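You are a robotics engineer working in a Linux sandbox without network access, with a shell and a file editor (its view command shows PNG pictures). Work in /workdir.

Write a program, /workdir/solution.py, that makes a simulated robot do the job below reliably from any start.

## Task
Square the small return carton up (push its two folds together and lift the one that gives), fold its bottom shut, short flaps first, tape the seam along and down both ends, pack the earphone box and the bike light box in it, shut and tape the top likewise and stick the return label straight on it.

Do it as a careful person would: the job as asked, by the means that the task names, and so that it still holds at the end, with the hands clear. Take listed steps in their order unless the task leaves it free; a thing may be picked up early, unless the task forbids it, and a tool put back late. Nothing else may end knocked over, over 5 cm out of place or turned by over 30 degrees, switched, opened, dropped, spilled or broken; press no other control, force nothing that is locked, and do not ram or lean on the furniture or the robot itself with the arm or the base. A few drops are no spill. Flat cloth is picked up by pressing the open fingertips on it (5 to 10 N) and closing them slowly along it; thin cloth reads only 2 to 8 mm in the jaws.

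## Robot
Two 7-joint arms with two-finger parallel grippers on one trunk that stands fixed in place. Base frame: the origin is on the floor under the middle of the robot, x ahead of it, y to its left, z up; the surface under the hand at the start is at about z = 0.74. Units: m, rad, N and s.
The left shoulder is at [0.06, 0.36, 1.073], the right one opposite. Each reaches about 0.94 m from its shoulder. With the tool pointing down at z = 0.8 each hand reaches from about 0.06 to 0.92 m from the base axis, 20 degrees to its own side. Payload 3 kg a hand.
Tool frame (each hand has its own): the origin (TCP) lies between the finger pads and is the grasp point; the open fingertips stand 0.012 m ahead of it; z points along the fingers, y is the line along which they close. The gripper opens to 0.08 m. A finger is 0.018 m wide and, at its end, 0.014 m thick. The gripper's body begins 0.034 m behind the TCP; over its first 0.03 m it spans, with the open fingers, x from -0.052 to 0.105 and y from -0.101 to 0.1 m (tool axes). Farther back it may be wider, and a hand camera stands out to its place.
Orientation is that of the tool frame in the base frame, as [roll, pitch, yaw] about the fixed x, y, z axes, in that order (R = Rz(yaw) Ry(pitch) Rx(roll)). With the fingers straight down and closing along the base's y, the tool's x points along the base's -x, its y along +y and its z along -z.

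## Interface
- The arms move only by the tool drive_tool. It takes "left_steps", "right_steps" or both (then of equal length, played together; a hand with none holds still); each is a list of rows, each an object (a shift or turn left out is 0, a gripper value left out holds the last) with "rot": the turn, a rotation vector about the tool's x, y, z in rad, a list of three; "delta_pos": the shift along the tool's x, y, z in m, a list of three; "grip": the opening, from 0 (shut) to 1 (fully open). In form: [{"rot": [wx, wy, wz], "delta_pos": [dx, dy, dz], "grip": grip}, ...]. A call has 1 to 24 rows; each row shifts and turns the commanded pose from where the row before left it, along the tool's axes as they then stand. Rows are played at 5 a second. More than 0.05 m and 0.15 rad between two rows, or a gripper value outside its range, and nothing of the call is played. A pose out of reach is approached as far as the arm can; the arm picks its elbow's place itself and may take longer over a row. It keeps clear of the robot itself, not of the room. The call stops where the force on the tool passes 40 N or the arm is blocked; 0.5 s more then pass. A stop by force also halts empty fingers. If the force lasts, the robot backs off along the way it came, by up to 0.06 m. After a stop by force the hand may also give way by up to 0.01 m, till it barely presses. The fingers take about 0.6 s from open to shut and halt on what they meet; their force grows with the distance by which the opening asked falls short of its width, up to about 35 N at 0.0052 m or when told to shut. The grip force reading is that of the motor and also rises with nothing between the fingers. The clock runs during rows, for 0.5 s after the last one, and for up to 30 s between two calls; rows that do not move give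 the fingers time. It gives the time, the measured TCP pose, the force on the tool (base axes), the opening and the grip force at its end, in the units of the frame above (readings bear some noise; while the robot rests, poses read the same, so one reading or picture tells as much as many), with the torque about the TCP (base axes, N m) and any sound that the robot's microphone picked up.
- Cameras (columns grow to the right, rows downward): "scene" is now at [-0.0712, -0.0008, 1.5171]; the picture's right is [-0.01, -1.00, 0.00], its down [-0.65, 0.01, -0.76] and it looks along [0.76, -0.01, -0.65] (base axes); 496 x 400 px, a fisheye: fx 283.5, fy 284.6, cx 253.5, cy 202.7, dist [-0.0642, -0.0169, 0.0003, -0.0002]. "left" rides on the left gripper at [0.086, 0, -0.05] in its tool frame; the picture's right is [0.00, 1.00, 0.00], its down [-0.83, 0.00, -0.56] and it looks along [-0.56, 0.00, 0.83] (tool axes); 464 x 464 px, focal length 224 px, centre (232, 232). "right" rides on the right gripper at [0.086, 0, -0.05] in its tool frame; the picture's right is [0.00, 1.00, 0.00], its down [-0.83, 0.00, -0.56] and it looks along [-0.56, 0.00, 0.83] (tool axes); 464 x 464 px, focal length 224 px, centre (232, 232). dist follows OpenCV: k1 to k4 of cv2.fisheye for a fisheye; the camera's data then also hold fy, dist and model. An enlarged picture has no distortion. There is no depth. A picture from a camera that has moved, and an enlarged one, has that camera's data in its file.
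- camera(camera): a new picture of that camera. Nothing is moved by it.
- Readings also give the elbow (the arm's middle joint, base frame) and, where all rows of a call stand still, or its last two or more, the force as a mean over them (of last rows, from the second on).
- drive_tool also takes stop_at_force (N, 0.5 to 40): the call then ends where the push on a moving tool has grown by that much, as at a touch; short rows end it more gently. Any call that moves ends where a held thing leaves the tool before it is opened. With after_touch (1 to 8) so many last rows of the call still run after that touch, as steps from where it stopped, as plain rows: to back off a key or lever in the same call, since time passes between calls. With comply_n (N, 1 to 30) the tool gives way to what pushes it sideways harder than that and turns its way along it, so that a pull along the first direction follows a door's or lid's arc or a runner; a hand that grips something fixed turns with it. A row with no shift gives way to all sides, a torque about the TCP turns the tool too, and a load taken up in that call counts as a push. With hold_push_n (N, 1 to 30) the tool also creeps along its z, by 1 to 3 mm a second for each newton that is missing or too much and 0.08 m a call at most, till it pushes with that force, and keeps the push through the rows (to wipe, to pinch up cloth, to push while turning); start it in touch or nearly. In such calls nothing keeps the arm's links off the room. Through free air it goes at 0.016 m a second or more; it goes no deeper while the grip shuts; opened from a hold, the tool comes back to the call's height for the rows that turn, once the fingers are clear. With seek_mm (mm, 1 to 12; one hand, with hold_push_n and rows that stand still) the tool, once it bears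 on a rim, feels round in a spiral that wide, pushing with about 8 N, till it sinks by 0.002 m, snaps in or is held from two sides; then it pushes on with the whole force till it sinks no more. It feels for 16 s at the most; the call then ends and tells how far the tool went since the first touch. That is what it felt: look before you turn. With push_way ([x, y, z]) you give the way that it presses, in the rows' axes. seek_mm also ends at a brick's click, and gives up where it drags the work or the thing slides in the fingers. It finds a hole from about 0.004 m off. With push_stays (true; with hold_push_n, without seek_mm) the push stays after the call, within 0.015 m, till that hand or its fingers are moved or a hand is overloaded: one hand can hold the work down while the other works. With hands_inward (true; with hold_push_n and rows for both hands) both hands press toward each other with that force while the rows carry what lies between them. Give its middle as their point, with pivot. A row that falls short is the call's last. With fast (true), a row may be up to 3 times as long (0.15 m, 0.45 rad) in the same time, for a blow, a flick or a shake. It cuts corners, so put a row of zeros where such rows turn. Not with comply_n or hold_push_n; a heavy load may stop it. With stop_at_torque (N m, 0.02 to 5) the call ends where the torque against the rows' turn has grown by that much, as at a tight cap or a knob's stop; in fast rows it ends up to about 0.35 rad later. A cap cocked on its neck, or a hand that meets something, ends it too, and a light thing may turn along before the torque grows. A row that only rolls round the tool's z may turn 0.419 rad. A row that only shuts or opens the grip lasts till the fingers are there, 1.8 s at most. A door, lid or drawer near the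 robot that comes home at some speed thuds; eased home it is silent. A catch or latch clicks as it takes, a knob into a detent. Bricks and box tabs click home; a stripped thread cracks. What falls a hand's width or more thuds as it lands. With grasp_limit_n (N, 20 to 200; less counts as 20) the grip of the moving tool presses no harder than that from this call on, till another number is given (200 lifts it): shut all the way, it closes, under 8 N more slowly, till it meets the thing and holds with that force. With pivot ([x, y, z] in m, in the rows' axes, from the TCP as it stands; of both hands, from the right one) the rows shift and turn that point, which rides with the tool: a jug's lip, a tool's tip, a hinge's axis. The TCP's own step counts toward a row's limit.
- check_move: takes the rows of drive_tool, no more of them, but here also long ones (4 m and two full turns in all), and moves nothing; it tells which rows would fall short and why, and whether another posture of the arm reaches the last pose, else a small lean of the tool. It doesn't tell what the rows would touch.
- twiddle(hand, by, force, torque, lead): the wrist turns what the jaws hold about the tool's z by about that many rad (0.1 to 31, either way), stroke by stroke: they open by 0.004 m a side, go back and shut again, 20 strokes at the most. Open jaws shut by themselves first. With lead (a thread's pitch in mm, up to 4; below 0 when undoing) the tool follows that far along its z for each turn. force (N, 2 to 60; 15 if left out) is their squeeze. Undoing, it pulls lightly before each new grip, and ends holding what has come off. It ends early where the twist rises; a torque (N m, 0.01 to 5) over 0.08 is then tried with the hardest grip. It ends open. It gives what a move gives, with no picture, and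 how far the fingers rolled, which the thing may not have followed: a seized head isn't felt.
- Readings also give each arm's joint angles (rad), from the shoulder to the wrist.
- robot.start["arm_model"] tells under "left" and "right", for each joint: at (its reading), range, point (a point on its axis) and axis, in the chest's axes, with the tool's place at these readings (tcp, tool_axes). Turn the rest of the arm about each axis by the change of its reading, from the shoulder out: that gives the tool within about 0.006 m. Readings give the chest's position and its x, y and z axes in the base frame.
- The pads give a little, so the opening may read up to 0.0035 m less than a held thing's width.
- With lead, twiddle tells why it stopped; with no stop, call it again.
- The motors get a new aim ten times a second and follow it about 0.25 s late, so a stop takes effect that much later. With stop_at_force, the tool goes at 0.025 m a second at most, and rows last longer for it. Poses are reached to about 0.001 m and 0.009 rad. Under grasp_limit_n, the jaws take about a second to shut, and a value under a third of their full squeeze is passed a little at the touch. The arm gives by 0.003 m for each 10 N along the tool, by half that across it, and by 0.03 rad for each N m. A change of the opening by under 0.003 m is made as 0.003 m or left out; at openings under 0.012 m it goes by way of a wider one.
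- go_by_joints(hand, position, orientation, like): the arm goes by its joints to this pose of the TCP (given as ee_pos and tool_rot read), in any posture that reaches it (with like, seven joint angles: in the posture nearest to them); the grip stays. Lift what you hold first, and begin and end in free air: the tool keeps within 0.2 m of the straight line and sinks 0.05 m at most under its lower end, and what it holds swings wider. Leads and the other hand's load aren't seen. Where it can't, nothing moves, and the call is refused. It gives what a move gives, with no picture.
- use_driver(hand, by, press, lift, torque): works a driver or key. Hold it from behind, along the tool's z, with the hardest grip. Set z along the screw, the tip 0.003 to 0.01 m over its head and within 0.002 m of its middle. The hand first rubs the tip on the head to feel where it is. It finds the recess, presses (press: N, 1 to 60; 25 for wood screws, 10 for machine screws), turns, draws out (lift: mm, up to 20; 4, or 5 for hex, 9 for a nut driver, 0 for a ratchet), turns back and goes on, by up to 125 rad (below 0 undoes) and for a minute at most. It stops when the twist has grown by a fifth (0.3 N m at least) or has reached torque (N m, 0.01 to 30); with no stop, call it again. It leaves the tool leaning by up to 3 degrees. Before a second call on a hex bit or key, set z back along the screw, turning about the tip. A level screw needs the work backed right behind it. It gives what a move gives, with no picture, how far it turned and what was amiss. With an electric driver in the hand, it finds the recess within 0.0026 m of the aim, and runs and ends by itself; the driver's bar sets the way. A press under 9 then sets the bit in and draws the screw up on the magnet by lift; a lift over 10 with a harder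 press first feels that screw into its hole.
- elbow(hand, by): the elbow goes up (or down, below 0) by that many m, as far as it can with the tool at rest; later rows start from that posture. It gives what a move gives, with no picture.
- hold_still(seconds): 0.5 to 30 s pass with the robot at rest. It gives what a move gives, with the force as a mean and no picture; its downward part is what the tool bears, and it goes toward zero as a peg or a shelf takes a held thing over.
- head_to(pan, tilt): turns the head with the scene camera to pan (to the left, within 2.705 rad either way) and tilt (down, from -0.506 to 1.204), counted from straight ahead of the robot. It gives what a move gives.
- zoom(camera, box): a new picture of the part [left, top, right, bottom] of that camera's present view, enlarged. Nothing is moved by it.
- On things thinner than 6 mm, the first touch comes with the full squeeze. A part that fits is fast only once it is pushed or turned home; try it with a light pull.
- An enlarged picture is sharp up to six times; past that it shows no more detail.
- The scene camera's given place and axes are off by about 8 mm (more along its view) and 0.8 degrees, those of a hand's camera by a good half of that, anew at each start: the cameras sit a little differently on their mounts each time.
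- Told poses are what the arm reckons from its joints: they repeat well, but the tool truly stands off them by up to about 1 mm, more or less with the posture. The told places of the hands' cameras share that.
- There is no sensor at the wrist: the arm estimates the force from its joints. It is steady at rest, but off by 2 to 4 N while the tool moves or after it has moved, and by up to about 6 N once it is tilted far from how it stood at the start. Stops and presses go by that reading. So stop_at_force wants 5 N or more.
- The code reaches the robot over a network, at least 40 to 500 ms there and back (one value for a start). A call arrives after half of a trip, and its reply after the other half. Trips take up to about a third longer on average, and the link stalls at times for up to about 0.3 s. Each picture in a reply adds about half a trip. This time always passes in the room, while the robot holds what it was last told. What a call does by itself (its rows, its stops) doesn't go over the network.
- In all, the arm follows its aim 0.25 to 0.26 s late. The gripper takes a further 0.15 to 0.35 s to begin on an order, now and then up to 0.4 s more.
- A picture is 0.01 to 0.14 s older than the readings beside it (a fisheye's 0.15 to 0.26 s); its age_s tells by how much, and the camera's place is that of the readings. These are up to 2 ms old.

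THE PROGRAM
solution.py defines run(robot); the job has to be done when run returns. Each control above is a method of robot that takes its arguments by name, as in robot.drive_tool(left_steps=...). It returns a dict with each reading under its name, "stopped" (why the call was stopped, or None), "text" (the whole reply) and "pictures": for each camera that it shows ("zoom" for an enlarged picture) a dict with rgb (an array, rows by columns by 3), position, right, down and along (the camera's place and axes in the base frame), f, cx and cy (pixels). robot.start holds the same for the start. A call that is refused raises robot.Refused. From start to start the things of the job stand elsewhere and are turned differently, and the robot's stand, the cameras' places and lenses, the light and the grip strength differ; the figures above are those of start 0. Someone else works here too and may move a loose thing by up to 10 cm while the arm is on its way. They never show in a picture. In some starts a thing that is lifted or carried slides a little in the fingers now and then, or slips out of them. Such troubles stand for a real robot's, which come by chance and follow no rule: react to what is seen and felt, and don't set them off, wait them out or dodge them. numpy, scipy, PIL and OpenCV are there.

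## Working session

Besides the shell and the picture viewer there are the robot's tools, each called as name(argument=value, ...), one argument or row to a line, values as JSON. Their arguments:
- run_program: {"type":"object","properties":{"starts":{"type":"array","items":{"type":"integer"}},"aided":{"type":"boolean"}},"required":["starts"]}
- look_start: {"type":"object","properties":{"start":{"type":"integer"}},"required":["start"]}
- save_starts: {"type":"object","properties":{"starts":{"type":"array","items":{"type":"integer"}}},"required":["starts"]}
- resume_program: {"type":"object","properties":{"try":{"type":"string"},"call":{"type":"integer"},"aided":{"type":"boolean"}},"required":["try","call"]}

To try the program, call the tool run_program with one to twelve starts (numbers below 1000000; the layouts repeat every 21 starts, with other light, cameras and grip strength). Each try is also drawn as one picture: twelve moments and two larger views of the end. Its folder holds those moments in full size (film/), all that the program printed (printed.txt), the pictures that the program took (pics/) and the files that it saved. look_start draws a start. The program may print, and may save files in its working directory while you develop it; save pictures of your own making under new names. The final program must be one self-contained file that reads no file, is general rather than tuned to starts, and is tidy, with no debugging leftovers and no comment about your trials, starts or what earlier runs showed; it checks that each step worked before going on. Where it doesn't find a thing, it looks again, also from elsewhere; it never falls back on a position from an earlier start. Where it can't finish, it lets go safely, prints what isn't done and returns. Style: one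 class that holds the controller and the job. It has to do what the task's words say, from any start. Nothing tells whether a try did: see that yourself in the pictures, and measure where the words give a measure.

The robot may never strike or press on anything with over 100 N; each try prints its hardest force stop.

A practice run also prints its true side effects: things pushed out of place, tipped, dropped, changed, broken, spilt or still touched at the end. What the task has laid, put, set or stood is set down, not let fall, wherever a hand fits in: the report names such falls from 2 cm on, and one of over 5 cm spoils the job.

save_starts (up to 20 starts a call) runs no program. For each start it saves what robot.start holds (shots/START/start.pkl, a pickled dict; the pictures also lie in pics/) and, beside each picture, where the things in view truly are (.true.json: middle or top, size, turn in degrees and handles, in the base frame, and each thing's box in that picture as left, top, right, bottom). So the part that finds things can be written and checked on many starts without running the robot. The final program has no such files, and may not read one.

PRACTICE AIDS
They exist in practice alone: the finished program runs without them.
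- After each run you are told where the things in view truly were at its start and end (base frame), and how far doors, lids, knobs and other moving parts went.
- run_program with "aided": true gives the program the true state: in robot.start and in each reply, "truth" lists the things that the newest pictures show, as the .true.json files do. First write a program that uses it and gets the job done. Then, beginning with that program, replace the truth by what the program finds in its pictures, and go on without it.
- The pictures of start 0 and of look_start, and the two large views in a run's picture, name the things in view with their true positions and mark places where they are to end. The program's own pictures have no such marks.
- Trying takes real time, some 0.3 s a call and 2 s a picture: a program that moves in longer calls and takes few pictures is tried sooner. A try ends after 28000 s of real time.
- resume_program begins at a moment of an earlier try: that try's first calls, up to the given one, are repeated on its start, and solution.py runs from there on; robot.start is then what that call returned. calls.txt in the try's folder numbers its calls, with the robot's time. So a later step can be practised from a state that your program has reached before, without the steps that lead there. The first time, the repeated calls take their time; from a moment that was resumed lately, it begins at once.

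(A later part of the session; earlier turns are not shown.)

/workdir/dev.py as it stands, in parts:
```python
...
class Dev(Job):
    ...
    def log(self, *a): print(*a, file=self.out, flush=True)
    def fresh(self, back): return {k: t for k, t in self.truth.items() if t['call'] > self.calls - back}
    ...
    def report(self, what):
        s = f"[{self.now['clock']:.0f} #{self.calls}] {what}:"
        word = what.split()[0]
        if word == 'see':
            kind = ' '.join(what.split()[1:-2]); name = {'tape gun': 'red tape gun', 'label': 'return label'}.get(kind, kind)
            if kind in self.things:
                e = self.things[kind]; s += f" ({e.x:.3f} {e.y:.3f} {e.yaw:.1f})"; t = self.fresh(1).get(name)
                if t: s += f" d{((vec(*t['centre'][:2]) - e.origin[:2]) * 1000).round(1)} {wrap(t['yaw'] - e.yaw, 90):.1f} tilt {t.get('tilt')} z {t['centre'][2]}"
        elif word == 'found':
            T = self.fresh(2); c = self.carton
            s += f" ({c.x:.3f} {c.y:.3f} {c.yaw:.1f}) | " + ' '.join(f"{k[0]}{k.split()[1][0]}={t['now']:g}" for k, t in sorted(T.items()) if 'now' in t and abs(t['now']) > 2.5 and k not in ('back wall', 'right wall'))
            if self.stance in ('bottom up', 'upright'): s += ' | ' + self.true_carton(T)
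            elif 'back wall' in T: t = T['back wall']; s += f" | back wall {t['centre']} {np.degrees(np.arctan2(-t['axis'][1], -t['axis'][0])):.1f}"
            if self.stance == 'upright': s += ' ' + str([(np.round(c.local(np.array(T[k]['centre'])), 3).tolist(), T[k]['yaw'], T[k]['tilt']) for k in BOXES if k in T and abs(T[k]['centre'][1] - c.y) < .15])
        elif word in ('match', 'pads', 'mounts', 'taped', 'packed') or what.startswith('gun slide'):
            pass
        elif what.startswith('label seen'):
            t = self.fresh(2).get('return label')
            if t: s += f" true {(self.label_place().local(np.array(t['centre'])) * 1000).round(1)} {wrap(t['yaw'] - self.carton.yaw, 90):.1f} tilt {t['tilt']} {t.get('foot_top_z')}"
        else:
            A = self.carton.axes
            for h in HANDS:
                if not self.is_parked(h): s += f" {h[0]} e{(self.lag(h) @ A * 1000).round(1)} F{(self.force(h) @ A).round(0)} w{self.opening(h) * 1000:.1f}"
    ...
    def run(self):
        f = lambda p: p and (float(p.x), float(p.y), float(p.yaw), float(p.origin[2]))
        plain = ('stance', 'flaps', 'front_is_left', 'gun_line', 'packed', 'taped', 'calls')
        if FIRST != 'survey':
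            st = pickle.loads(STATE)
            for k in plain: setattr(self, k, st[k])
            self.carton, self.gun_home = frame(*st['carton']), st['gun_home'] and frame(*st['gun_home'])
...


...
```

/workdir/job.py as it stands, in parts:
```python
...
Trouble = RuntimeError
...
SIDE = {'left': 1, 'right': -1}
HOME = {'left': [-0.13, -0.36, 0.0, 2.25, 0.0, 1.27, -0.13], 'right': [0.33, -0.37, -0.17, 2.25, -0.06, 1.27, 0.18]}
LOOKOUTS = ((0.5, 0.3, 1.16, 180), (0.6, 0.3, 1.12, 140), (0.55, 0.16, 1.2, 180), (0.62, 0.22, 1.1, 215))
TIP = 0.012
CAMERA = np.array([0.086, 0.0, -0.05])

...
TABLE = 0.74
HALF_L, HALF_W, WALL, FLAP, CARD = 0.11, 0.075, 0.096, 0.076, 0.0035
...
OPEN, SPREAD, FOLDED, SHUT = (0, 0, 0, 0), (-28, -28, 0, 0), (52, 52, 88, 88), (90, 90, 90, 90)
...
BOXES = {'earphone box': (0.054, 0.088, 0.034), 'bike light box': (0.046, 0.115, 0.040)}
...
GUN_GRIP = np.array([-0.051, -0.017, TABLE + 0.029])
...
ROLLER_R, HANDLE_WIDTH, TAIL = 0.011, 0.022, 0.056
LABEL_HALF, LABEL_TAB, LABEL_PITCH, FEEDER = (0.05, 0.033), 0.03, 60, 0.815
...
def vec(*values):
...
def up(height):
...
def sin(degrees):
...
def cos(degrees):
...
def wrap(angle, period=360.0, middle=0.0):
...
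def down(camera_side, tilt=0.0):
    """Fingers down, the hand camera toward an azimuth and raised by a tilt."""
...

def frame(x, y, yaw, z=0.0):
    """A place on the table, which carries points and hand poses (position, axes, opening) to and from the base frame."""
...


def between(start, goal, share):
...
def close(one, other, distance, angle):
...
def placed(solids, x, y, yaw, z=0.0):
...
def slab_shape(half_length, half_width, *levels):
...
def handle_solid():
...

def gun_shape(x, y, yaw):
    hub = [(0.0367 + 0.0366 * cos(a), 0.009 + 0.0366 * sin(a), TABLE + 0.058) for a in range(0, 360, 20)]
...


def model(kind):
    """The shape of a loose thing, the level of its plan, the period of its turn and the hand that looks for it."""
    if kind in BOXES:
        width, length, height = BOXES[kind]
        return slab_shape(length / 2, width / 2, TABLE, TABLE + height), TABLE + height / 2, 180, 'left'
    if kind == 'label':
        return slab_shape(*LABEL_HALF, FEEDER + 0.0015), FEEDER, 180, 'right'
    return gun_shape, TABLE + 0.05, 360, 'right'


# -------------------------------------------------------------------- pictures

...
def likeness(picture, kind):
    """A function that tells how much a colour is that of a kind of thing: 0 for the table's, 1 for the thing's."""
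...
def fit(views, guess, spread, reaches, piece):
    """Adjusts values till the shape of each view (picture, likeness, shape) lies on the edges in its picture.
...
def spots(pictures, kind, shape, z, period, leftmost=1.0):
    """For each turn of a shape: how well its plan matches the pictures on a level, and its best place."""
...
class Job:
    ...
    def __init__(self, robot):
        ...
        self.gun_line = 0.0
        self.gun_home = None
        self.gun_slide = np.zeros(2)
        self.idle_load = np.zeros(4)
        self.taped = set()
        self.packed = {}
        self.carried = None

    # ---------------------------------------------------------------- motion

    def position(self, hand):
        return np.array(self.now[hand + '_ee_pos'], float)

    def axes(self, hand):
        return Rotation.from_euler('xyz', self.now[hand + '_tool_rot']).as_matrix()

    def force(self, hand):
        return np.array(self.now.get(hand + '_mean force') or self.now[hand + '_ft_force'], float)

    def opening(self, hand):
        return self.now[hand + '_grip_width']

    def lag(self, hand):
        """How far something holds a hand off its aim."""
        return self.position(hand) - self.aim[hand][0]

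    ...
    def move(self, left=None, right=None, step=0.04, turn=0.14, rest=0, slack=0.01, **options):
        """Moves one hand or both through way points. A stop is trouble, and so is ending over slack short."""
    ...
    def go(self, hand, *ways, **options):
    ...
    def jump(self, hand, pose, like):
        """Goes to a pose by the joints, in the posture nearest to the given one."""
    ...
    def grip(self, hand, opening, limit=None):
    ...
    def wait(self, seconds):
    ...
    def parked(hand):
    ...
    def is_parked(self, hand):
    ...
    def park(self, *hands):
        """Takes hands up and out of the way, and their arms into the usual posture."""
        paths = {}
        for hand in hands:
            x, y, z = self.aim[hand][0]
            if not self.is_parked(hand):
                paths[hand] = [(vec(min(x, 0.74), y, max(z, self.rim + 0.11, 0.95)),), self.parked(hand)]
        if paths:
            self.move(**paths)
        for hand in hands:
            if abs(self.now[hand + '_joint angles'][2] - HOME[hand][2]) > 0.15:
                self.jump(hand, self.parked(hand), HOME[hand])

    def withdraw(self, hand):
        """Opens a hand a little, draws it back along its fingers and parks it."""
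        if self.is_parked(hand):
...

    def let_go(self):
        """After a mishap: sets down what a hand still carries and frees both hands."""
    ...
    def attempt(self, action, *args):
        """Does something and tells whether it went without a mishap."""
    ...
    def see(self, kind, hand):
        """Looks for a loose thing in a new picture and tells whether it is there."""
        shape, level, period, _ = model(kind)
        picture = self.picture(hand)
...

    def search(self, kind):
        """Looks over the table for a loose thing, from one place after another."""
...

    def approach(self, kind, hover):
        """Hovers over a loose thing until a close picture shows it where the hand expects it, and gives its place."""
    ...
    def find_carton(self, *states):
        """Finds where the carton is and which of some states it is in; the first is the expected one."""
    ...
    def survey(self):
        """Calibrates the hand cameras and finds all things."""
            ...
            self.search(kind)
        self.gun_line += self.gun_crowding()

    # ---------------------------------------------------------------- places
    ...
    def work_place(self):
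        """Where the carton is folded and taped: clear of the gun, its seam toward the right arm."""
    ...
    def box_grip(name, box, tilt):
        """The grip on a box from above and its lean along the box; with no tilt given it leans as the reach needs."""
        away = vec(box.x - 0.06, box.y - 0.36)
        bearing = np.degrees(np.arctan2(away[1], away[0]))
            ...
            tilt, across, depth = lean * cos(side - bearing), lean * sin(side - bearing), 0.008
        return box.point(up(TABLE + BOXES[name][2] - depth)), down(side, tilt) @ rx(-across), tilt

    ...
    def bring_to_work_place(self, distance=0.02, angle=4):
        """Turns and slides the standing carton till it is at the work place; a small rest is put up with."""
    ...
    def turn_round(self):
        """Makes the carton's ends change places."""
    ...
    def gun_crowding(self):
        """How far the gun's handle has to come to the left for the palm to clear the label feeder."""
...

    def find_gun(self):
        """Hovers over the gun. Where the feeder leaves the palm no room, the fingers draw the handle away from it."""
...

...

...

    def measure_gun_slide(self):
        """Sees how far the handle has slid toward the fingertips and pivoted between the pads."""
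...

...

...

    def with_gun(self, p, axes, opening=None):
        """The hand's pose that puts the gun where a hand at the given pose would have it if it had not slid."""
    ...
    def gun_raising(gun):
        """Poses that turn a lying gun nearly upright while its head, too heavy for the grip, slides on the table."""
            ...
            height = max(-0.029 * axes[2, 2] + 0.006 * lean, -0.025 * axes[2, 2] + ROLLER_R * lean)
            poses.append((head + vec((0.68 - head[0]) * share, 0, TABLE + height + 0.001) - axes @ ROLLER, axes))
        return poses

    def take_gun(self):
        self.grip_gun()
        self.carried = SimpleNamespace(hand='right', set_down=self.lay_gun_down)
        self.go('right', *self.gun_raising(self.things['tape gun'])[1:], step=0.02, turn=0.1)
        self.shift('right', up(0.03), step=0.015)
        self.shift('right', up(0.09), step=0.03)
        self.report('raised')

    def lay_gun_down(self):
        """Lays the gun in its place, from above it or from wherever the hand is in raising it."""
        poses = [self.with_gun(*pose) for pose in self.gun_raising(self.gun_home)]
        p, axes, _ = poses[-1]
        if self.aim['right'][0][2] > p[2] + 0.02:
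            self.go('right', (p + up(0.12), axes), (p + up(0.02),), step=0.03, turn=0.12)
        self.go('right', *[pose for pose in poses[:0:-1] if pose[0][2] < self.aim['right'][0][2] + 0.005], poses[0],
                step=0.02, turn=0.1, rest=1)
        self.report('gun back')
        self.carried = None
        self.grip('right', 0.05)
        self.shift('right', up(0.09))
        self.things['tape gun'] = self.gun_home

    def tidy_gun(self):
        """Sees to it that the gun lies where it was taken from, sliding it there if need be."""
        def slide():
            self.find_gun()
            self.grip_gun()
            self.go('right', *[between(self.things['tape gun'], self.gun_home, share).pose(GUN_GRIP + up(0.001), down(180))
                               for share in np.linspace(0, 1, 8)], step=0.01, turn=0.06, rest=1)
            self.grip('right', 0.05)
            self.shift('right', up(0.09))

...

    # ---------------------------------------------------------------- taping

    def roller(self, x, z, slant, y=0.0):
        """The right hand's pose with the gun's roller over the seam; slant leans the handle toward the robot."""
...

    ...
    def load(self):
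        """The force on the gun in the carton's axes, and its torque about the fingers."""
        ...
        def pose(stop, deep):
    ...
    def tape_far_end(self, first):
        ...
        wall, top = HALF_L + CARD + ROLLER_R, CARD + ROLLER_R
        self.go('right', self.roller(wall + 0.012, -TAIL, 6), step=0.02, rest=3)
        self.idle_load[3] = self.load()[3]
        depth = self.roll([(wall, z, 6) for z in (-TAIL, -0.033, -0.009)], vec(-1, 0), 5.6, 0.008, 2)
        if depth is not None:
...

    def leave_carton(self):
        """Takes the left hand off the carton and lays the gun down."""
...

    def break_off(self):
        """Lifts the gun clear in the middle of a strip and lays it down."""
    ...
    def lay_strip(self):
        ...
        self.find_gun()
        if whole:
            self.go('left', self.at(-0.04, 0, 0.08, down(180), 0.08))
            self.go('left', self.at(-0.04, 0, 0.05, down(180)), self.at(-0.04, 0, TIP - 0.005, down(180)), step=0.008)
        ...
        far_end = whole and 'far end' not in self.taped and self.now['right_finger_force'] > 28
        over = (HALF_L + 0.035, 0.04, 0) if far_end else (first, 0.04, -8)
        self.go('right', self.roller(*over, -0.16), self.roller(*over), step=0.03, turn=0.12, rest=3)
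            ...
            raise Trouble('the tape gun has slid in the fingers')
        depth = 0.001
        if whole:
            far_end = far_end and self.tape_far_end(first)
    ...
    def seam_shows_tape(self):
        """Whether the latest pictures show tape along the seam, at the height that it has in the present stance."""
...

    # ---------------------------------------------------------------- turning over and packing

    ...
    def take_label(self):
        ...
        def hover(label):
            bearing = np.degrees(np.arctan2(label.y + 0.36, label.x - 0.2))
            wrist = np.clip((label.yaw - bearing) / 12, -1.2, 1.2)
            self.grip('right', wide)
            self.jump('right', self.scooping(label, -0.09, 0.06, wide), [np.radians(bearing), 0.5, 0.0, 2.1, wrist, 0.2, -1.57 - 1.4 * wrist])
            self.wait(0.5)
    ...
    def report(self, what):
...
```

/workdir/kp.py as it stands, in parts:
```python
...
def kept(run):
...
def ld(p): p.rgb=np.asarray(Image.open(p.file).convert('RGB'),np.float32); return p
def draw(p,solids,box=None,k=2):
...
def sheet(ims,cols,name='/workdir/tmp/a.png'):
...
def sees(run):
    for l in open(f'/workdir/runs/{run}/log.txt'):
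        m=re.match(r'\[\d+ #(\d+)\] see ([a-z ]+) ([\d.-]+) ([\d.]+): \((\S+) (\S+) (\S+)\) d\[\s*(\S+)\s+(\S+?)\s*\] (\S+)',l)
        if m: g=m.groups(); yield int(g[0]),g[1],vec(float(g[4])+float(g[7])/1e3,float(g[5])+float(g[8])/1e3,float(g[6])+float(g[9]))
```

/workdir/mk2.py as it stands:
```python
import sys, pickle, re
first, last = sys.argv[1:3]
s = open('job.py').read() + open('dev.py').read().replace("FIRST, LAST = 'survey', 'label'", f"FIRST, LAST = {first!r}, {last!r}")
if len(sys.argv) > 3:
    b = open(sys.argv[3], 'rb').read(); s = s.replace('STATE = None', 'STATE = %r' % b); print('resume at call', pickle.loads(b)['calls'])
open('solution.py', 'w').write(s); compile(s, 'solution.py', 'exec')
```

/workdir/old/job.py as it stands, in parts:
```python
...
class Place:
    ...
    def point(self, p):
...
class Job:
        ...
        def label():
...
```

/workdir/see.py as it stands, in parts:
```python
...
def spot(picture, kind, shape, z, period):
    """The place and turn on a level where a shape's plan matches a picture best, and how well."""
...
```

```bash
cd /workdir && cp job.py tmp/job_062.py && python3 - <<'EOF'
s=open('job.py').read()
def rep(a,b,n=1):
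    global s
    assert s.count(a)==n,(a,s.count(a)); s=s.replace(a,b)
def cut(a,b,new):
    global s
    i=s.index(a); j=s.index(b,i); s=s[:i]+new+s[j:]
# shapes: either side up
cut("def gun_shape(","def model(",'''def gun_shape(side):
    """The red parts of the lying gun; side is 1 with the usual side up and -1 with the other."""
    hub = np.array([(0.0367 + 0.0366 * cos(a), 0.009 + 0.0366 * sin(a), TABLE + 0.058) for a in range(0, 360, 20)])
    return lambda x, y, yaw: placed([solid * vec(1, side, 1) for solid in (handle_solid() + GUN_GRIP, hub)], x, y, yaw)


''')
cut("def model(","# -------------------------------------------------------------------- pictures",'''def model(kind):
    """The shapes that a loose thing may show, the level of its plan, the period of its turn and the hand that looks for it."""
    if kind in BOXES:
        width, length, height = BOXES[kind]
        return [slab_shape(length / 2, width / 2, TABLE, TABLE + height)], TABLE + height / 2, 180, 'left'
    if kind == 'label':
        return [slab_shape(*LABEL_HALF, FEEDER + 0.0015)], FEEDER, 180, 'right'
    return [gun_shape(1), gun_shape(-1)], TABLE + 0.05, 360, 'right'


''')
cut("        shape, level, period, _ = model(kind)","    def search(",'''        shapes, level, period, _ = model(kind)
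        picture = self.picture(hand)
        matches = []
        for shape in shapes:
            score, guess = max(spots([picture], kind, shape, level, period, self.gun_line - 0.05 if kind == 'label' else 1.0))
            values, quality = fit([(picture, likeness(picture, kind), shape)], guess, (0.02, 0.02, 10),
                                  (0.018, 0.012, 0.008, 0.005, 0.004, 0.003), 0.008)
            matches.append((score + quality, score, tuple(values) if quality > 0.4 else guess))
        _, score, (x, y, yaw) = max(matches)
        if score > 0.3:
            middle = 55 + bearing('right', x, y) if kind == 'tape gun' else 90 * (kind in BOXES)
            self.things[kind] = frame(x, y, wrap(yaw, period, middle), FEEDER if kind == 'label' else 0)
            if kind == 'tape gun':
                self.gun_side = 1 if matches[0] > matches[1] else -1
        self.report('see %s %.2f %.2f %s' % (kind, score, max(matches)[0] - score, '/'.join('%.2f' % m[0] for m in matches)))
        return score > 0.3

''')
rep('''def frame(x, y, yaw, z=0.0):''','''def bearing(hand, x, y):
    """The direction from a hand's shoulder to a spot."""
    return np.degrees(np.arctan2(y - SHOULDER[1] * SIDE[hand], x - SHOULDER[0]))


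def frame(x, y, yaw, z=0.0):''')
rep("TIP = 0.012\n","SHOULDER = np.array([0.06, 0.36])\nTIP = 0.012\n")
cut("        away = vec(box.x - 0.06","        return box.point(up(TABLE + BOXES",'''        outward = bearing('left', box.x, box.y)
        side, across, depth = wrap(box.yaw, 180, outward + 72), 0.0, -0.001
        if tilt is None:
            lean = np.clip((np.linalg.norm(box.origin[:2] - SHOULDER) - 0.765) / 0.0042, 0, 28)
            tilt, across, depth = lean * cos(side - outward), lean * sin(side - outward), 0.008
''')
rep('''            bearing = np.degrees(np.arctan2(label.y + 0.36, label.x - 0.2))
            wrist = np.clip((label.yaw - bearing) / 12, -1.2, 1.2)''','''            outward = bearing('right', label.x - 0.14, label.y)
            wrist = np.clip((label.yaw - outward) / 12, -1.2, 1.2)''')
rep("[np.radians(bearing), 0.5, 0.0, 2.1, wrist, 0.2, -1.57 - 1.4 * wrist])","\n                      [np.radians(outward), 0.5, 0.0, 2.1, wrist, 0.2, -1.57 - 1.4 * wrist])")
rep("wide), \n","wide),\n")
rep("        self.gun_home = None\n","        self.gun_home = None\n        self.gun_side = 1\n")
# parking unwinds the wrist
cut("        paths = {}\n        for hand in hands:\n            x, y, z","    def withdraw(",'''        paths = {}
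        for hand in hands:
            x, y, z = self.aim[hand][0]
            wound_up = abs(self.now[hand + '_joint angles'][6] - HOME[hand][6]) > 2.4
            if not self.is_parked(hand):
                paths[hand] = [(vec(min(x, 0.74), y, max(z, self.rim + 0.11, 0.95)),)] + [self.parked(hand)] * (not wound_up)
        if paths:
            self.move(**paths)
        for hand in hands:
            if not self.is_parked(hand) or abs(self.now[hand + '_joint angles'][2] - HOME[hand][2]) > 0.15:
                self.jump(hand, self.parked(hand), HOME[hand])

''')
cut("    def find_gun(self):","    def measure_gun_slide(",'''    def on_handle(self, gun, height=0.0, opening=None):
        """The right hand's pose on the handle of a lying gun, or above it."""
        return gun.pose(GUN_GRIP * vec(1, self.gun_side, 1) + up(height), down(180), opening)

    def find_gun(self):
        """Hovers over the gun and gives its place."""
        def hover(gun):
            p, axes, _ = self.on_handle(gun, 0.09)
            high = vec(min(p[0], 0.72), p[1], max(self.rim + 0.09, 0.95))
            if self.is_parked('right') and abs(gun.yaw) > 30:
                self.go('right', (high, down(180 + gun.yaw / 2), 0.08), (high, axes))
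            self.go('right', (p, axes, 0.08), rest=2)

        self.park('right')
        return self.approach('tape gun', hover)

    def give_gun_room(self):
        """Where the feeder leaves the palm no room, the fingers draw the handle away from it."""
        gun = self.find_gun()
        for _ in range(3):
            shift = self.gun_crowding()
            if shift < 0.005:
                break
            self.things['tape gun'] = frame(*gun.point(vec(0, shift, 0))[:2], gun.yaw)
            self.go('right', *[self.on_handle(self.things['tape gun'], height) for height in (0.04, 0)], step=0.015, rest=1)
            self.go('right', *[(*self.aim['right'], width) for width in np.linspace(0.08, 0.02, 13)], rest=3, grasp_limit_n=200)
            self.report('gun drawn aside')
            self.let_gun_go()
            gun = self.find_gun()
        self.gun_home = gun

    def grip_gun(self):
        gun = self.find_gun()
        self.go('right', self.on_handle(gun, 0.04, 0.05), self.on_handle(gun), step=0.015, rest=1)
        self.grip('right', 0.0, limit=200)
        self.gun_slide = np.zeros(2)
        self.report('gun gripped')
        if abs(self.opening('right') - HANDLE_WIDTH) > 0.004:
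            raise Trouble('the tape gun is not in the hand')

    def let_gun_go(self):
        self.carried = None
        self.grip('right', 0.05)
        self.shift('right', up(0.09), step=0.03)

    def slide_gun(self, goal):
        """Slides the lying gun by its handle; it is swung crosswise only beyond the carton and the feeder."""
        self.grip_gun()
        start, room = self.things['tape gun'], vec(0.82, self.gun_line + 0.04, 0)
        path = []
        for share in np.linspace(0, 1, 21):
            place = between(start, goal, share)
            place = between(place, frame(*room[:2], place.yaw), sin(place.yaw) ** 2 * min(1, 4 * share, 4 - 4 * share))
            path.append(self.on_handle(place, 0.002))
        self.go('right', *path, step=0.012, turn=0.08, rest=1)
        self.report('gun slid')
        self.let_gun_go()

''')
cut("    def take_gun(self):","    # ---------------------------------------------------------------- taping",'''    def take_gun(self):
        self.grip_gun()
        self.carried = SimpleNamespace(hand='right', set_down=self.lay_gun_down)
        self.go('right', *self.gun_raising(self.things['tape gun'])[1:], step=0.02, turn=0.1)
        self.shift('right', up(0.02), step=0.015)
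        self.report('raised')

    def lay_gun_down(self):
        """Lays the gun in its place, from low over the table or from wherever the hand is in raising it."""
        poses = [self.with_gun(*pose) for pose in self.gun_raising(self.gun_home)]
        p, axes, _ = poses[-1]
        if self.aim['right'][0][2] > p[2] + 0.005:
            self.go('right', (p + up(0.02), axes), step=0.03, turn=0.12)
        self.go('right', *[pose for pose in poses[:0:-1] if pose[0][2] < self.aim['right'][0][2] + 0.005], poses[0],
                step=0.02, turn=0.1, rest=1)
        self.report('gun back')
        self.let_gun_go()
        self.things['tape gun'] = self.gun_home

    def tidy_gun(self):
        """Sees to it that the gun lies in its place, and tells whether it does."""
        for tries_left in range(4, -1, -1):
            self.search('tape gun')
            if self.gun_side > 0 and close(self.things['tape gun'], self.gun_home, 0.025, 10):
                return True
            if tries_left:
                self.attempt(self.slide_gun, self.gun_home)
        return False

''')
rep("vec((0.68 - head[0])","vec((0.78 - head[0])")
rep("""        self.gun_line += self.gun_crowding()
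""","""        self.gun_line += self.gun_crowding()
""")
cut("    def leave_carton(self):","    def break_off(",'''    def beside_carton(self, x):
        """The right hand's pose with the gun low over the table, to the right of the carton."""
        return self.roller(x, TABLE + 0.04 - self.rim, 0, -0.14)

    def leave_carton(self):
        """Takes the gun down beside the carton and lays it in its place."""
        self.go('right', self.roller(-0.08, 0.04, 0, -0.13), self.beside_carton(0.0), step=0.03, turn=0.12, rest=2)
        self.measure_gun_slide()
        self.lay_gun_down()

''')
rep("""        self.find_gun()
        if whole:
""","""        if whole:
""")
cut("        over = (HALF_L + 0.035, 0.04, 0)","        depth = 0.001\n",'''        self.go('right', self.beside_carton(HALF_L + 0.03), step=0.03, turn=0.12, rest=3)
        self.measure_gun_slide()
        if np.any(abs(self.gun_slide) > (0.009, 4.5)):
            raise Trouble('the tape gun has slid in the fingers')
        start = (HALF_L + 0.04, -TAIL, 6) if far_end else (first, 0.03, -8)
        self.carried.set_down = self.break_off
        self.go('right', self.roller(*start, -0.14), self.roller(*start), step=0.03, turn=0.12, rest=3)
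        self.idle_load = self.load()
''')
rep("""        self.go('right', self.roller(wall + 0.012, -TAIL, 6), step=0.02, rest=3)
        self.idle_load[3] = self.load()[3]
""","""        self.go('right', self.roller(wall + 0.012, -TAIL, 6), step=0.02)
""")
cut("        self.taped = set()\n        for _ in range(7):","    # ---------------------------------------------------------------- turning over",'''        self.taped = set()
        if self.gun_home is None:
            self.give_gun_room()
        for _ in range(8):
            if {'seam', 'near end'} <= self.taped:
                self.turn_round()
            self.bring_to_work_place()
            self.attempt(self.lay_strip)
            gun_in_place = self.tidy_gun()
            self.find_carton((self.stance, SHUT), (self.stance, FOLDED))
            if not self.seam_shows_tape():
                self.taped.discard('seam')
            self.flaps = SHUT if 'seam' in self.taped else self.flaps
            self.report('taped %s' % sorted(self.taped))
            if len(self.taped) == 3:
                return
            if not gun_in_place:
                raise Trouble('the tape gun cannot be brought back to its place')
        raise Trouble('the tape does not hold')

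''')
open('job.py','w').write(s)
s=open('dev.py').read()
s=s.replace("kind = ' '.join(what.split()[1:-2])","kind = ' '.join(what.split()[1:-3])").replace("'packed', 'taped', 'calls')","'packed', 'taped', 'calls', 'gun_side')").replace("for k in plain: setattr(self, k, st[k])","for k in plain: setattr(self, k, st.get(k, 1))")
open('dev.py','w').write(s)
s=open('kp.py').read()
s=s.replace(r"([\d.-]+) ([\d.]+): \(",r"([\d.-]+) ([\d.-]+)(?: \S+)?: \(")
open('kp.py','w').write(s)
s=open('mk2.py').read()
s=s.replace("open('solution.py', 'w')","import os\nif os.environ.get('X'): s += open(os.environ['X']).read()\nopen('solution.py', 'w')")
open('mk2.py','w').write(s)
EOF
python3 tmp/lint.py
cat > x_drop.py <<'EOF'


def run(robot):
    d = Dev(robot); d.survey(); d.give_gun_room()
    rng = np.random.default_rng(int(abs(d.gun_home.x) * 1e6))
    d.carton = d.work_place(); d.stance = 'upright'
    for n in range(6):
        d.take_gun()
        h, x = rng.choice([0.03, 0.03, 0.08, 0.15, 0.2]), rng.uniform(0, 0.14)
        if rng.random() < 0.8:
            d.go('right', d.roller(x, TABLE + 0.01 + h - d.rim, 0, -0.14), step=0.03, turn=0.12)
        else: h = 0
        d.log('DROP', h, x)
        d.shift('right', vec(*rng.normal(0, 0.02, 2), 0)); d.grip('right', 0.05); d.wait(1); d.carried = None
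        d.let_go()
        d.search('tape gun'); g = d.things['tape gun']; d.log('   LANDED', d.calls, d.gun_side, round(g.x, 3), round(g.y - d.gun_home.y, 3), round(g.yaw), d.fresh(3).get('red tape gun'))
        if d.gun_side < 0 or not d.tidy_gun(): d.log('STUCK'); return
EOF
X=x_drop.py python3 mk2.py survey label
```

```text
missing attrs set() unused {'run', '__init__', 'set_down'}
unused globals {'run'}
long lines [831]
```

run_program(
  starts=[2,4,8,10,13,16],
  aided=true,
)

```text
start 2: the program crashed; ended at 155 s after 85 calls; force stops 0; side effects: rt gun on the floor; picture: runs/063_start2/film.png
truly, at the start (base frame, m): small return carton middle [0.673, 0.07, 0.742], turned -75.0 degrees; earphone box middle [0.629, 0.406, 0.757], turned -59.0 degrees; small return carton inside top [0.632, 0.059, 0.818], turned -75.0 degrees; bike light box middle [0.731, 0.257, 0.76], turned -91.0 degrees; return label middle [0.729, -0.461, 0.815], turned -100.0 degrees; small return carton left wall middle [0.664, 0.104, 0.748], turned to 2.0 degrees (shut 90.0, open 0.0); small return carton back bottom flap middle [0.628, -0.097, 0.751], turned to 0.0 degrees (shut 90.0, open 0.0); small return carton left top flap middle [0.744, 0.125, 0.748], turned to 0.0 degrees (shut 90.0, open 0.0); small return carton left bottom flap middle [0.584, 0.082, 0.748], turned to 0.0 degrees (shut 90.0, open 0.0); small return carton front top flap middle [0.756, 0.092, 0.742], turned to 0.0 degrees (shut 90.0, open 0.0); small return carton front bottom flap middle [0.59, 0.047, 0.742], turned to 0.0 degrees (shut 90.0, open 0.0); small return carton back wall middle [0.712, -0.075, 0.751], turned to 178.0 degrees (shut 90.0, open 0.0); red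 tape gun middle [0.705, -0.257, 0.769], turned 11.0 degrees; small return carton back top flap middle [0.795, -0.053, 0.751], turned to 0.0 degrees (shut 90.0, open 0.0)
truly, at the end (base frame, m): earphone box middle [0.629, 0.406, 0.757], turned -59.0 degrees; small return carton inside top [0.635, 0.07, 0.819], turned -77.0 degrees; bike light box middle [0.731, 0.257, 0.76], turned -91.0 degrees; return label middle [0.729, -0.461, 0.815], turned -100.0 degrees
truly, parts that move: small return carton left wall turns from 90 (shut) to 0 (open) degrees: 2 at the start, 2 to 2 on the way, 2 at the end; small return carton back bottom flap turns from 90 (shut) to 0 (open) degrees: 0 at the start, 0 to 0.6 on the way, 0.6 at the end; small return carton left top flap turns from 90 (shut) to 0 (open) degrees: 0 at the start, 0 to 0.3 on the way, 0.3 at the end; small return carton left bottom flap turns from 90 (shut) to 0 (open) degrees: 0 at the start, -0.4 to 0 on the way, -0.2 at the end; small return carton front top flap turns from 90 (shut) to 0 (open) degrees: 0 at the start, 0 to 0.3 on the way, 0.1 at the end; small return carton front bottom flap turns from 90 (shut) to 0 (open) degrees: 0 at the start, 0 to 0.4 on the way, 0.3 at the end; small return carton back wall turns from 90 (shut) to 0 (open) degrees: 178 at the start, 178 to 178 on the way, 178 at the end; small return carton back top flap turns from 90 (shut) to 0 (open) degrees: 0 at the start, -0.4 to 0 on the way, -0.1 at the end
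Traceback (most recent call last):
  File "solution.py", line 1630, in run
    d.search('tape gun'); g = d.things['tape gun']; d.log('   LANDED', d.calls, d.gun_side, round(g.x, 3), round(g.y - d.gun_home.y, 3), round(g.yaw), d.fresh(3).get('red tape gun'))
    ~~~~~~~~^^^^^^^^^^^^
  File "solution.py", line 557, in search
    raise Trouble('the %s is not to be seen' % kind)
RuntimeError: the tape gun is not to be seen

start 4: the program ran to its end; ended at 177 s after 110 calls; force stops 3, the hardest at 40 N; side effects: none; picture: runs/063_start4/film.png
truly, at the start (base frame, m): small return carton middle [0.655, 0.216, 0.742], turned -69.0 degrees; earphone box middle [0.607, 0.414, 0.757], turned -32.0 degrees; small return carton inside top [0.615, 0.2, 0.818], turned -69.0 degrees; bike light box middle [0.798, 0.469, 0.76], turned -116.0 degrees; return label middle [0.718, -0.36, 0.815], turned -64.0 degrees; small return carton back bottom flap middle [0.629, 0.045, 0.751], turned to 0.0 degrees (shut 90.0, open 0.0); small return carton right bottom flap middle [0.646, 0.013, 0.744], turned to -0.0 degrees (shut 90.0, open 0.0); small return carton back wall middle [0.709, 0.076, 0.751], turned to 178.0 degrees (shut 90.0, open 0.0); red tape gun middle [0.738, -0.129, 0.769], turned -5.0 degrees; small return carton front bottom flap middle [0.574, 0.184, 0.742], turned to 0.0 degrees (shut 90.0, open 0.0); small return carton left bottom flap middle [0.565, 0.218, 0.748], turned to 0.0 degrees (shut 90.0, open 0.0); small return carton left wall middle [0.642, 0.248, 0.748], turned to 2.0 degrees (shut 90.0, open 0.0); small return carton back top flap middle [0.79, 0.108, 0.751], turned to 0.0 degrees (shut 90.0, open 0.0); label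 feeder middle [0.748, -0.346, 0.777], turned -64.0 degrees; small return carton left top flap middle [0.719, 0.278, 0.748], turned to 0.0 degrees (shut 90.0, open 0.0)
truly, at the end (base frame, m): earphone box middle [0.607, 0.414, 0.757], turned -32.0 degrees; small return carton inside top [0.617, 0.198, 0.822], turned -69.0 degrees; bike light box middle [0.798, 0.469, 0.76], turned -116.0 degrees; return label middle [0.718, -0.36, 0.815], turned -64.0 degrees; small return carton left bottom flap middle [0.565, 0.219, 0.753], turned to 0.1 degrees (shut 90.0, open 0.0); small return carton left wall middle [0.642, 0.249, 0.753], turned to 2.0 degrees (shut 90.0, open 0.0); small return carton front bottom flap middle [0.574, 0.185, 0.746], turned to 0.3 degrees (shut 90.0, open 0.0)
truly, parts that move: small return carton back bottom flap turns from 90 (shut) to 0 (open) degrees: 0 at the start, 0 to 0.6 on the way, 0.4 at the end; small return carton right bottom flap turns from 90 (shut) to 0 (open) degrees: -0 at the start, -0.2 to -0 on the way, -0 at the end; small return carton back wall turns from 90 (shut) to 0 (open) degrees: 178 at the start, 178 to 178 on the way, 178 at the end; small return carton front bottom flap turns from 90 (shut) to 0 (open) degrees: 0 at the start, 0 to 0.3 on the way, 0.3 at the end; small return carton left bottom flap turns from 90 (shut) to 0 (open) degrees: 0 at the start, 0 to 0.1 on the way, 0.1 at the end; small return carton left wall turns from 90 (shut) to 0 (open) degrees: 2 at the start, 2 to 2 on the way, 2 at the end; small return carton back top flap turns from 90 (shut) to 0 (open) degrees: 0 at the start, 0 to 0.1 on the way, 0.1 at the end; small return carton left top flap turns from 90 (shut) to 0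 (open) degrees: 0 at the start, 0 to 0.2 on the way, 0.2 at the end
Mishap: stopped in row 12 (right hand): the force on the tool passed its limit at 40 N (the readings are from after the stop); the commanded pose is now the measured one
Mishap: the tape gun does not stay in its place
Mishap: stopped in row 12 (right hand): the force on the tool passed its limit at 40 N (the readings are from after the stop); the commanded pose is now the measured one
Mishap: stopped in row 12 (right hand): the force on the tool passed its limit at 40 N (the readings are from after the stop); the commanded pose is now the measured one

start 8: the program ran to its end; ended at 59 s after 40 calls; force stops 0; side effects: none; picture: runs/063_start8/film.png
truly, at the start (base frame, m): small return carton middle [0.667, 0.074, 0.742], turned -80.0 degrees; earphone box middle [0.896, 0.134, 0.757], turned -43.0 degrees; small return carton inside top [0.625, 0.067, 0.818], turned -80.0 degrees; bike light box middle [0.772, 0.453, 0.76], turned -126.0 degrees; return label middle [0.779, -0.524, 0.815], turned -82.0 degrees; red tape gun middle [0.759, -0.287, 0.769], turned 6.0 degrees; small return carton right bottom flap middle [0.616, -0.123, 0.744], turned to -0.0 degrees (shut 90.0, open 0.0); small return carton back bottom flap middle [0.607, -0.089, 0.751], turned to 0.0 degrees (shut 90.0, open 0.0); small return carton back wall middle [0.692, -0.074, 0.751], turned to 178.0 degrees (shut 90.0, open 0.0); small return carton back top flap middle [0.777, -0.06, 0.751], turned to 0.0 degrees (shut 90.0, open 0.0); small return carton left bottom flap middle [0.58, 0.094, 0.748], turned to 0.0 degrees (shut 90.0, open 0.0); small return carton left wall middle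 [0.661, 0.108, 0.748], turned to 2.0 degrees (shut 90.0, open 0.0); small return carton front bottom flap middle [0.582, 0.059, 0.742], turned to 0.0 degrees (shut 90.0, open 0.0); label feeder middle [0.811, -0.52, 0.777], turned -82.0 degrees; small return carton left top flap middle [0.742, 0.122, 0.748], turned to 0.0 degrees (shut 90.0, open 0.0)
truly, at the end (base frame, m): earphone box middle [0.896, 0.134, 0.757], turned -43.0 degrees; small return carton inside top [0.61, 0.097, 0.818], turned -84.0 degrees; bike light box middle [0.772, 0.453, 0.76], turned -126.0 degrees; return label middle [0.779, -0.524, 0.815], turned -82.0 degrees
truly, parts that move: small return carton right bottom flap turns from 90 (shut) to 0 (open) degrees: -0 at the start, -0 to 0.2 on the way, 0.2 at the end; small return carton back bottom flap turns from 90 (shut) to 0 (open) degrees: 0 at the start, 0 to 0.1 on the way, 0.1 at the end; small return carton back wall turns from 90 (shut) to 0 (open) degrees: 178 at the start, 178 to 178 on the way, 178 at the end; small return carton back top flap turns from 90 (shut) to 0 (open) degrees: 0 at the start, -1 to 0 on the way, -1 at the end; small return carton left bottom flap turns from 90 (shut) to 0 (open) degrees: 0 at the start, 0 to 0 on the way, 0 at the end; small return carton left wall turns from 90 (shut) to 0 (open) degrees: 2 at the start, 2 to 2 on the way, 2 at the end; small return carton front bottom flap turns from 90 (shut) to 0 (open) degrees: 0 at the start, 0 to 0 on the way, 0 at the end; small return carton left top flap turns from 90 (shut) to 0 (open) degrees: 0 at the start, 0 to 0 on the way, 0 at the end

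start 10: the program ran to its end; ended at 319 s after 176 calls; force stops 2, the hardest at 56 N; side effects: none; picture: runs/063_start10/film.png
truly, at the start (base frame, m): earphone box middle [0.776, 0.346, 0.757], turned -1.0 degrees; small return carton inside top [0.685, 0.118, 0.818], turned -106.0 degrees; bike light box middle [0.922, 0.302, 0.76], turned 164.0 degrees; return label middle [0.749, -0.492, 0.815], turned -74.0 degrees; red tape gun middle [0.76, -0.252, 0.769], turned 4.0 degrees; small return carton left bottom flap middle [0.656, 0.163, 0.748], turned to 0.0 degrees (shut 90.0, open 0.0); small return carton right wall middle [0.675, -0.072, 0.744], turned to 2.0 degrees (shut 90.0, open 0.0); small return carton front bottom flap middle [0.643, 0.13, 0.742], turned to 0.0 degrees (shut 90.0, open 0.0); small return carton right bottom flap middle [0.596, -0.049, 0.744], turned to -0.0 degrees (shut 90.0, open 0.0); small return carton back wall middle [0.685, -0.038, 0.751], turned to 178.0 degrees (shut 90.0, open 0.0); small return carton back top flap middle [0.768, -0.061, 0.751], turned to 0.0 degrees (shut 90.0, open 0.0); small return carton back bottom flap middle [0.602, -0.014, 0.751], turned to 0.0 degrees (shut 90.0, open 0.0); small return carton left wall middle [0.735, 0.14, 0.748], turned to 2.0 degrees (shut 90.0, open 0.0); label feeder middle [0.781, -0.482, 0.777], turned -74.0 degrees
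truly, at the end (base frame, m): earphone box middle [0.776, 0.346, 0.757], turned -1.0 degrees; small return carton inside top [0.661, 0.194, 0.818], turned -113.0 degrees; bike light box middle [0.922, 0.302, 0.76], turned 164.0 degrees; return label middle [0.749, -0.492, 0.815], turned -74.0 degrees; small return carton left bottom flap middle [0.638, 0.242, 0.748], turned to -0.1 degrees (shut 90.0, open 0.0); small return carton front bottom flap middle [0.621, 0.211, 0.742], turned to 0.5 degrees (shut 90.0, open 0.0)
truly, parts that move: small return carton left bottom flap turns from 90 (shut) to 0 (open) degrees: 0 at the start, -0.1 to 0 on the way, -0.1 at the end; small return carton right wall turns from 90 (shut) to 0 (open) degrees: 2 at the start, 2 to 2 on the way, 2 at the end; small return carton front bottom flap turns from 90 (shut) to 0 (open) degrees: 0 at the start, 0 to 0.5 on the way, 0.5 at the end; small return carton right bottom flap turns from 90 (shut) to 0 (open) degrees: -0 at the start, -0 to 0.2 on the way, 0.2 at the end; small return carton back wall turns from 90 (shut) to 0 (open) degrees: 178 at the start, 178 to 178 on the way, 178 at the end; small return carton back top flap turns from 90 (shut) to 0 (open) degrees: 0 at the start, 0 to 0.3 on the way, 0.3 at the end; small return carton back bottom flap turns from 90 (shut) to 0 (open) degrees: 0 at the start, 0 to 0.2 on the way, 0.2 at the end; small return carton left wall turns from 90 (shut) to 0 (open) degrees: 2 at the start, 2 to 2 on the way, 2 at the end
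Mishap: stopped in row 13 (right hand): the force on the tool passed its limit at 56 N (the readings are from after the stop); the commanded pose is now the measured one
Mishap: the tape gun does not stay in its place
Mishap: the tape gun does not stay in its place
Mishap: stopped in row 14 (right hand): the force on the tool passed its limit at 45 N (the readings are from after the stop); the commanded pose is now the measured one

start 13: the program ran to its end; ended at 208 s after 121 calls; force stops 2, the hardest at 47 N; side effects: none; picture: runs/063_start13/film.png
truly, at the start (base frame, m): earphone box middle [0.706, 0.36, 0.757], turned -84.0 degrees; small return carton inside top [0.644, 0.176, 0.818], turned -95.0 degrees; bike light box middle [0.847, 0.348, 0.76], turned 47.0 degrees; return label middle [0.693, -0.391, 0.815], turned -73.0 degrees; small return carton right wall middle [0.67, -0.013, 0.744], turned to 2.0 degrees (shut 90.0, open 0.0); small return carton right bottom flap middle [0.588, -0.005, 0.744], turned to -0.0 degrees (shut 90.0, open 0.0); small return carton back wall middle [0.673, 0.023, 0.751], turned to 178.0 degrees (shut 90.0, open 0.0); small return carton back bottom flap middle [0.587, 0.03, 0.751], turned to 0.0 degrees (shut 90.0, open 0.0); small return carton back top flap middle [0.759, 0.015, 0.751], turned to 0.0 degrees (shut 90.0, open 0.0); label feeder middle [0.725, -0.381, 0.777], turned -73.0 degrees; red tape gun middle [0.878, -0.22, 0.769], turned 1.0 degrees; small return carton left bottom flap middle [0.607, 0.214, 0.748], turned to 0.0 degrees (shut 90.0, open 0.0); small return carton front bottom flap middle [0.6, 0.179, 0.742], turned to 0.0 degrees (shut 90.0, open 0.0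); small return carton left wall middle [0.689, 0.207, 0.748], turned to 2.0 degrees (shut 90.0, open 0.0); small return carton front top flap middle [0.772, 0.165, 0.742], turned to 0.0 degrees (shut 90.0, open 0.0)
truly, at the end (base frame, m): earphone box middle [0.706, 0.36, 0.757], turned -84.0 degrees; small return carton inside top [0.644, 0.176, 0.818], turned -95.0 degrees; bike light box middle [0.847, 0.348, 0.76], turned 47.0 degrees; return label middle [0.693, -0.391, 0.815], turned -73.0 degrees; red tape gun middle [0.694, -0.153, 0.789], turned 165.0 degrees; small return carton left bottom flap middle [0.607, 0.214, 0.748], turned to 0.0 degrees (shut 90.0, open 0.0); small return carton front bottom flap middle [0.6, 0.179, 0.742], turned to 0.0 degrees (shut 90.0, open 0.0)
truly, parts that move: small return carton right wall turns from 90 (shut) to 0 (open) degrees: 2 at the start, 2 to 2 on the way, 2 at the end; small return carton right bottom flap turns from 90 (shut) to 0 (open) degrees: -0 at the start, -0 to -0 on the way, -0 at the end; small return carton back wall turns from 90 (shut) to 0 (open) degrees: 178 at the start, 178 to 178 on the way, 178 at the end; small return carton back bottom flap turns from 90 (shut) to 0 (open) degrees: 0 at the start, 0 to 0 on the way, 0 at the end; small return carton back top flap turns from 90 (shut) to 0 (open) degrees: 0 at the start, 0 to 0 on the way, 0 at the end; small return carton left bottom flap turns from 90 (shut) to 0 (open) degrees: 0 at the start, 0 to 0 on the way, 0 at the end; small return carton front bottom flap turns from 90 (shut) to 0 (open) degrees: 0 at the start, 0 to 0 on the way, 0 at the end; small return carton left wall turns from 90 (shut) to 0 (open) degrees: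 2 at the start, 2 to 2 on the way, 2 at the end
Mishap: the tape gun does not stay in its place
Mishap: stopped in row 12 (right hand): the force on the tool passed its limit at 47 N (the readings are from after the stop); the commanded pose is now the measured one
Mishap: stopped in row 12 (right hand): the force on the tool passed its limit at 40 N (the readings are from after the stop); the commanded pose is now the measured one
Mishap: the tape gun does not stay in its place

start 16: the program ran to its end; ended at 210 s after 108 calls; force stops 4, the hardest at 42 N; side effects: none; picture: runs/063_start16/film.png
truly, at the start (base frame, m): small return carton middle [0.658, 0.023, 0.742], turned -71.0 degrees; earphone box middle [0.874, 0.115, 0.757], turned 29.0 degrees; small return carton inside top [0.618, 0.01, 0.818], turned -71.0 degrees; bike light box middle [0.725, 0.267, 0.76], turned 105.0 degrees; return label middle [0.627, -0.506, 0.815], turned -86.0 degrees; small return carton back bottom flap middle [0.624, -0.146, 0.751], turned to 0.0 degrees (shut 90.0, open 0.0); red tape gun middle [0.752, -0.32, 0.769], turned -4.0 degrees; small return carton back wall middle [0.706, -0.119, 0.751], turned to 178.0 degrees (shut 90.0, open 0.0); label feeder middle [0.66, -0.503, 0.777], turned -86.0 degrees; small return carton front bottom flap middle [0.576, -0.005, 0.742], turned to 0.0 degrees (shut 90.0, open 0.0); small return carton back top flap middle [0.788, -0.091, 0.751], turned to 0.0 degrees (shut 90.0, open 0.0); small return carton left bottom flap middle [0.568, 0.03, 0.748], turned to 0.0 degrees (shut 90.0, open 0.0); small return carton left top flap middle [0.724, 0.083, 0.748], turned to 0.0 degrees (shut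 90.0, open 0.0); small return carton left wall middle [0.646, 0.057, 0.748], turned to 2.0 degrees (shut 90.0, open 0.0)
truly, at the end (base frame, m): small return carton middle [0.671, 0.029, 0.742], turned -73.0 degrees; earphone box middle [0.874, 0.115, 0.757], turned 29.0 degrees; small return carton inside top [0.631, 0.017, 0.818], turned -73.0 degrees; bike light box middle [0.725, 0.267, 0.76], turned 105.0 degrees; return label middle [0.627, -0.506, 0.815], turned -86.0 degrees; red tape gun middle [0.588, -0.132, 0.792], turned -179.0 degrees
truly, parts that move: small return carton back bottom flap turns from 90 (shut) to 0 (open) degrees: 0 at the start, 0 to 0.5 on the way, 0.5 at the end; small return carton back wall turns from 90 (shut) to 0 (open) degrees: 178 at the start, 178 to 178 on the way, 178 at the end; small return carton front bottom flap turns from 90 (shut) to 0 (open) degrees: 0 at the start, 0 to 0.4 on the way, 0.4 at the end; small return carton back top flap turns from 90 (shut) to 0 (open) degrees: 0 at the start, 0 to 0.5 on the way, 0.4 at the end; small return carton left bottom flap turns from 90 (shut) to 0 (open) degrees: 0 at the start, -0.1 to 0 on the way, -0.1 at the end; small return carton left top flap turns from 90 (shut) to 0 (open) degrees: 0 at the start, -0.1 to 0.1 on the way, -0.1 at the end; small return carton left wall turns from 90 (shut) to 0 (open) degrees: 2 at the start, 2 to 2 on the way, 2 at the end; small return carton front top flap turns from 90 (shut) to 0 (open) degrees: 0 at the start, 0 to 0.3 on the way, 0.3 at the end
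Mishap: stopped in row 11 (right hand): the force on the tool passed its limit at 40 N (the readings are from after the stop); the commanded pose is now the measured one
Mishap: stopped in row 11 (right hand): the force on the tool passed its limit at 42 N (the readings are from after the stop); the commanded pose is now the measured one
Mishap: stopped in row 11 (right hand): the force on the tool passed its limit at 40 N (the readings are from after the stop); the commanded pose is now the measured one
Mishap: stopped in row 11 (right hand): the force on the tool passed its limit at 40 N (the readings are from after the stop); the commanded pose is now the measured one
```

```bash
cd /workdir; grep -h "DROP\|LANDED\|STUCK\|gun slid:" runs/063_start*/log.txt | sed "s/{'name': 'red tape gun', //; s/'size': \[[^]]*\], //; s/, 'handles.*//" | cut -c1-170; cat > tmp/s3.py <<'EOF'
import sys; sys.path.insert(0,'/workdir')
from kp import *
ims=[]
for d in sorted(glob.glob('/workdir/runs/%s_start*'%sys.argv[1])):
    run=os.path.basename(d); K=kept(run)
    for l in open(d+'/log.txt'):
        if 'LANDED' in l:
            c=max(k for k in K if k<=int(l.split()[1])); im=draw(ld(K[c]),None,box=(60,90,420,340),k=1).copy(); cv2.putText(im,run[9:]+' '+' '.join(l.split()[1:6]),(3,14),0,.45,(255,255,0)); ims.append(im)
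sheet(ims,4)
EOF
python3 tmp/s3.py 063
```

```text
DROP 0.2 0.1001078453692884
   LANDED 43 1 0.87 0.04 0 'centre': [0.825, -0.209, 0.789], 'yaw': 179.0, 'tilt': 90, 'foot_top_z': [0.676, 0.903]
STUCK
DROP 0.03 0.13761057823003475
   LANDED 40 1 0.698 0.04 -15 'centre': [0.673, -0.171, 0.789], 'yaw': 163.0, 'tilt': 90, 'foot_top_z': [0.676, 0.903]
STUCK
DROP 0.08 0.1159164507769998
   LANDED 47 1 0.61 0.169 5 'centre': [0.581, -0.142, 0.792], 'yaw': -178.0, 'tilt': 90, 'foot_top_z': [0.687, 0.897]
STUCK
DROP 0 0.007143352680167654
   LANDED 39 1 0.673 0.073 -45 'centre': [0.67, -0.187, 0.776], 'yaw': -44.0, 'tilt': 3, 'foot_top_z': [0.739, 0.814]
[85 #47] gun slid: r e[-0.3 -0.2 -0.7] F[-2. -0. -5.] w21.9
DROP 0.03 0.08224800343668832
DROP 0.03 0.0991040596530361
   LANDED 39 1 0.634 0.089 5 None
STUCK
DROP 0.2 0.1094341522004918
   LANDED 40 -1 0.87 -0.021 20 None
STUCK
```

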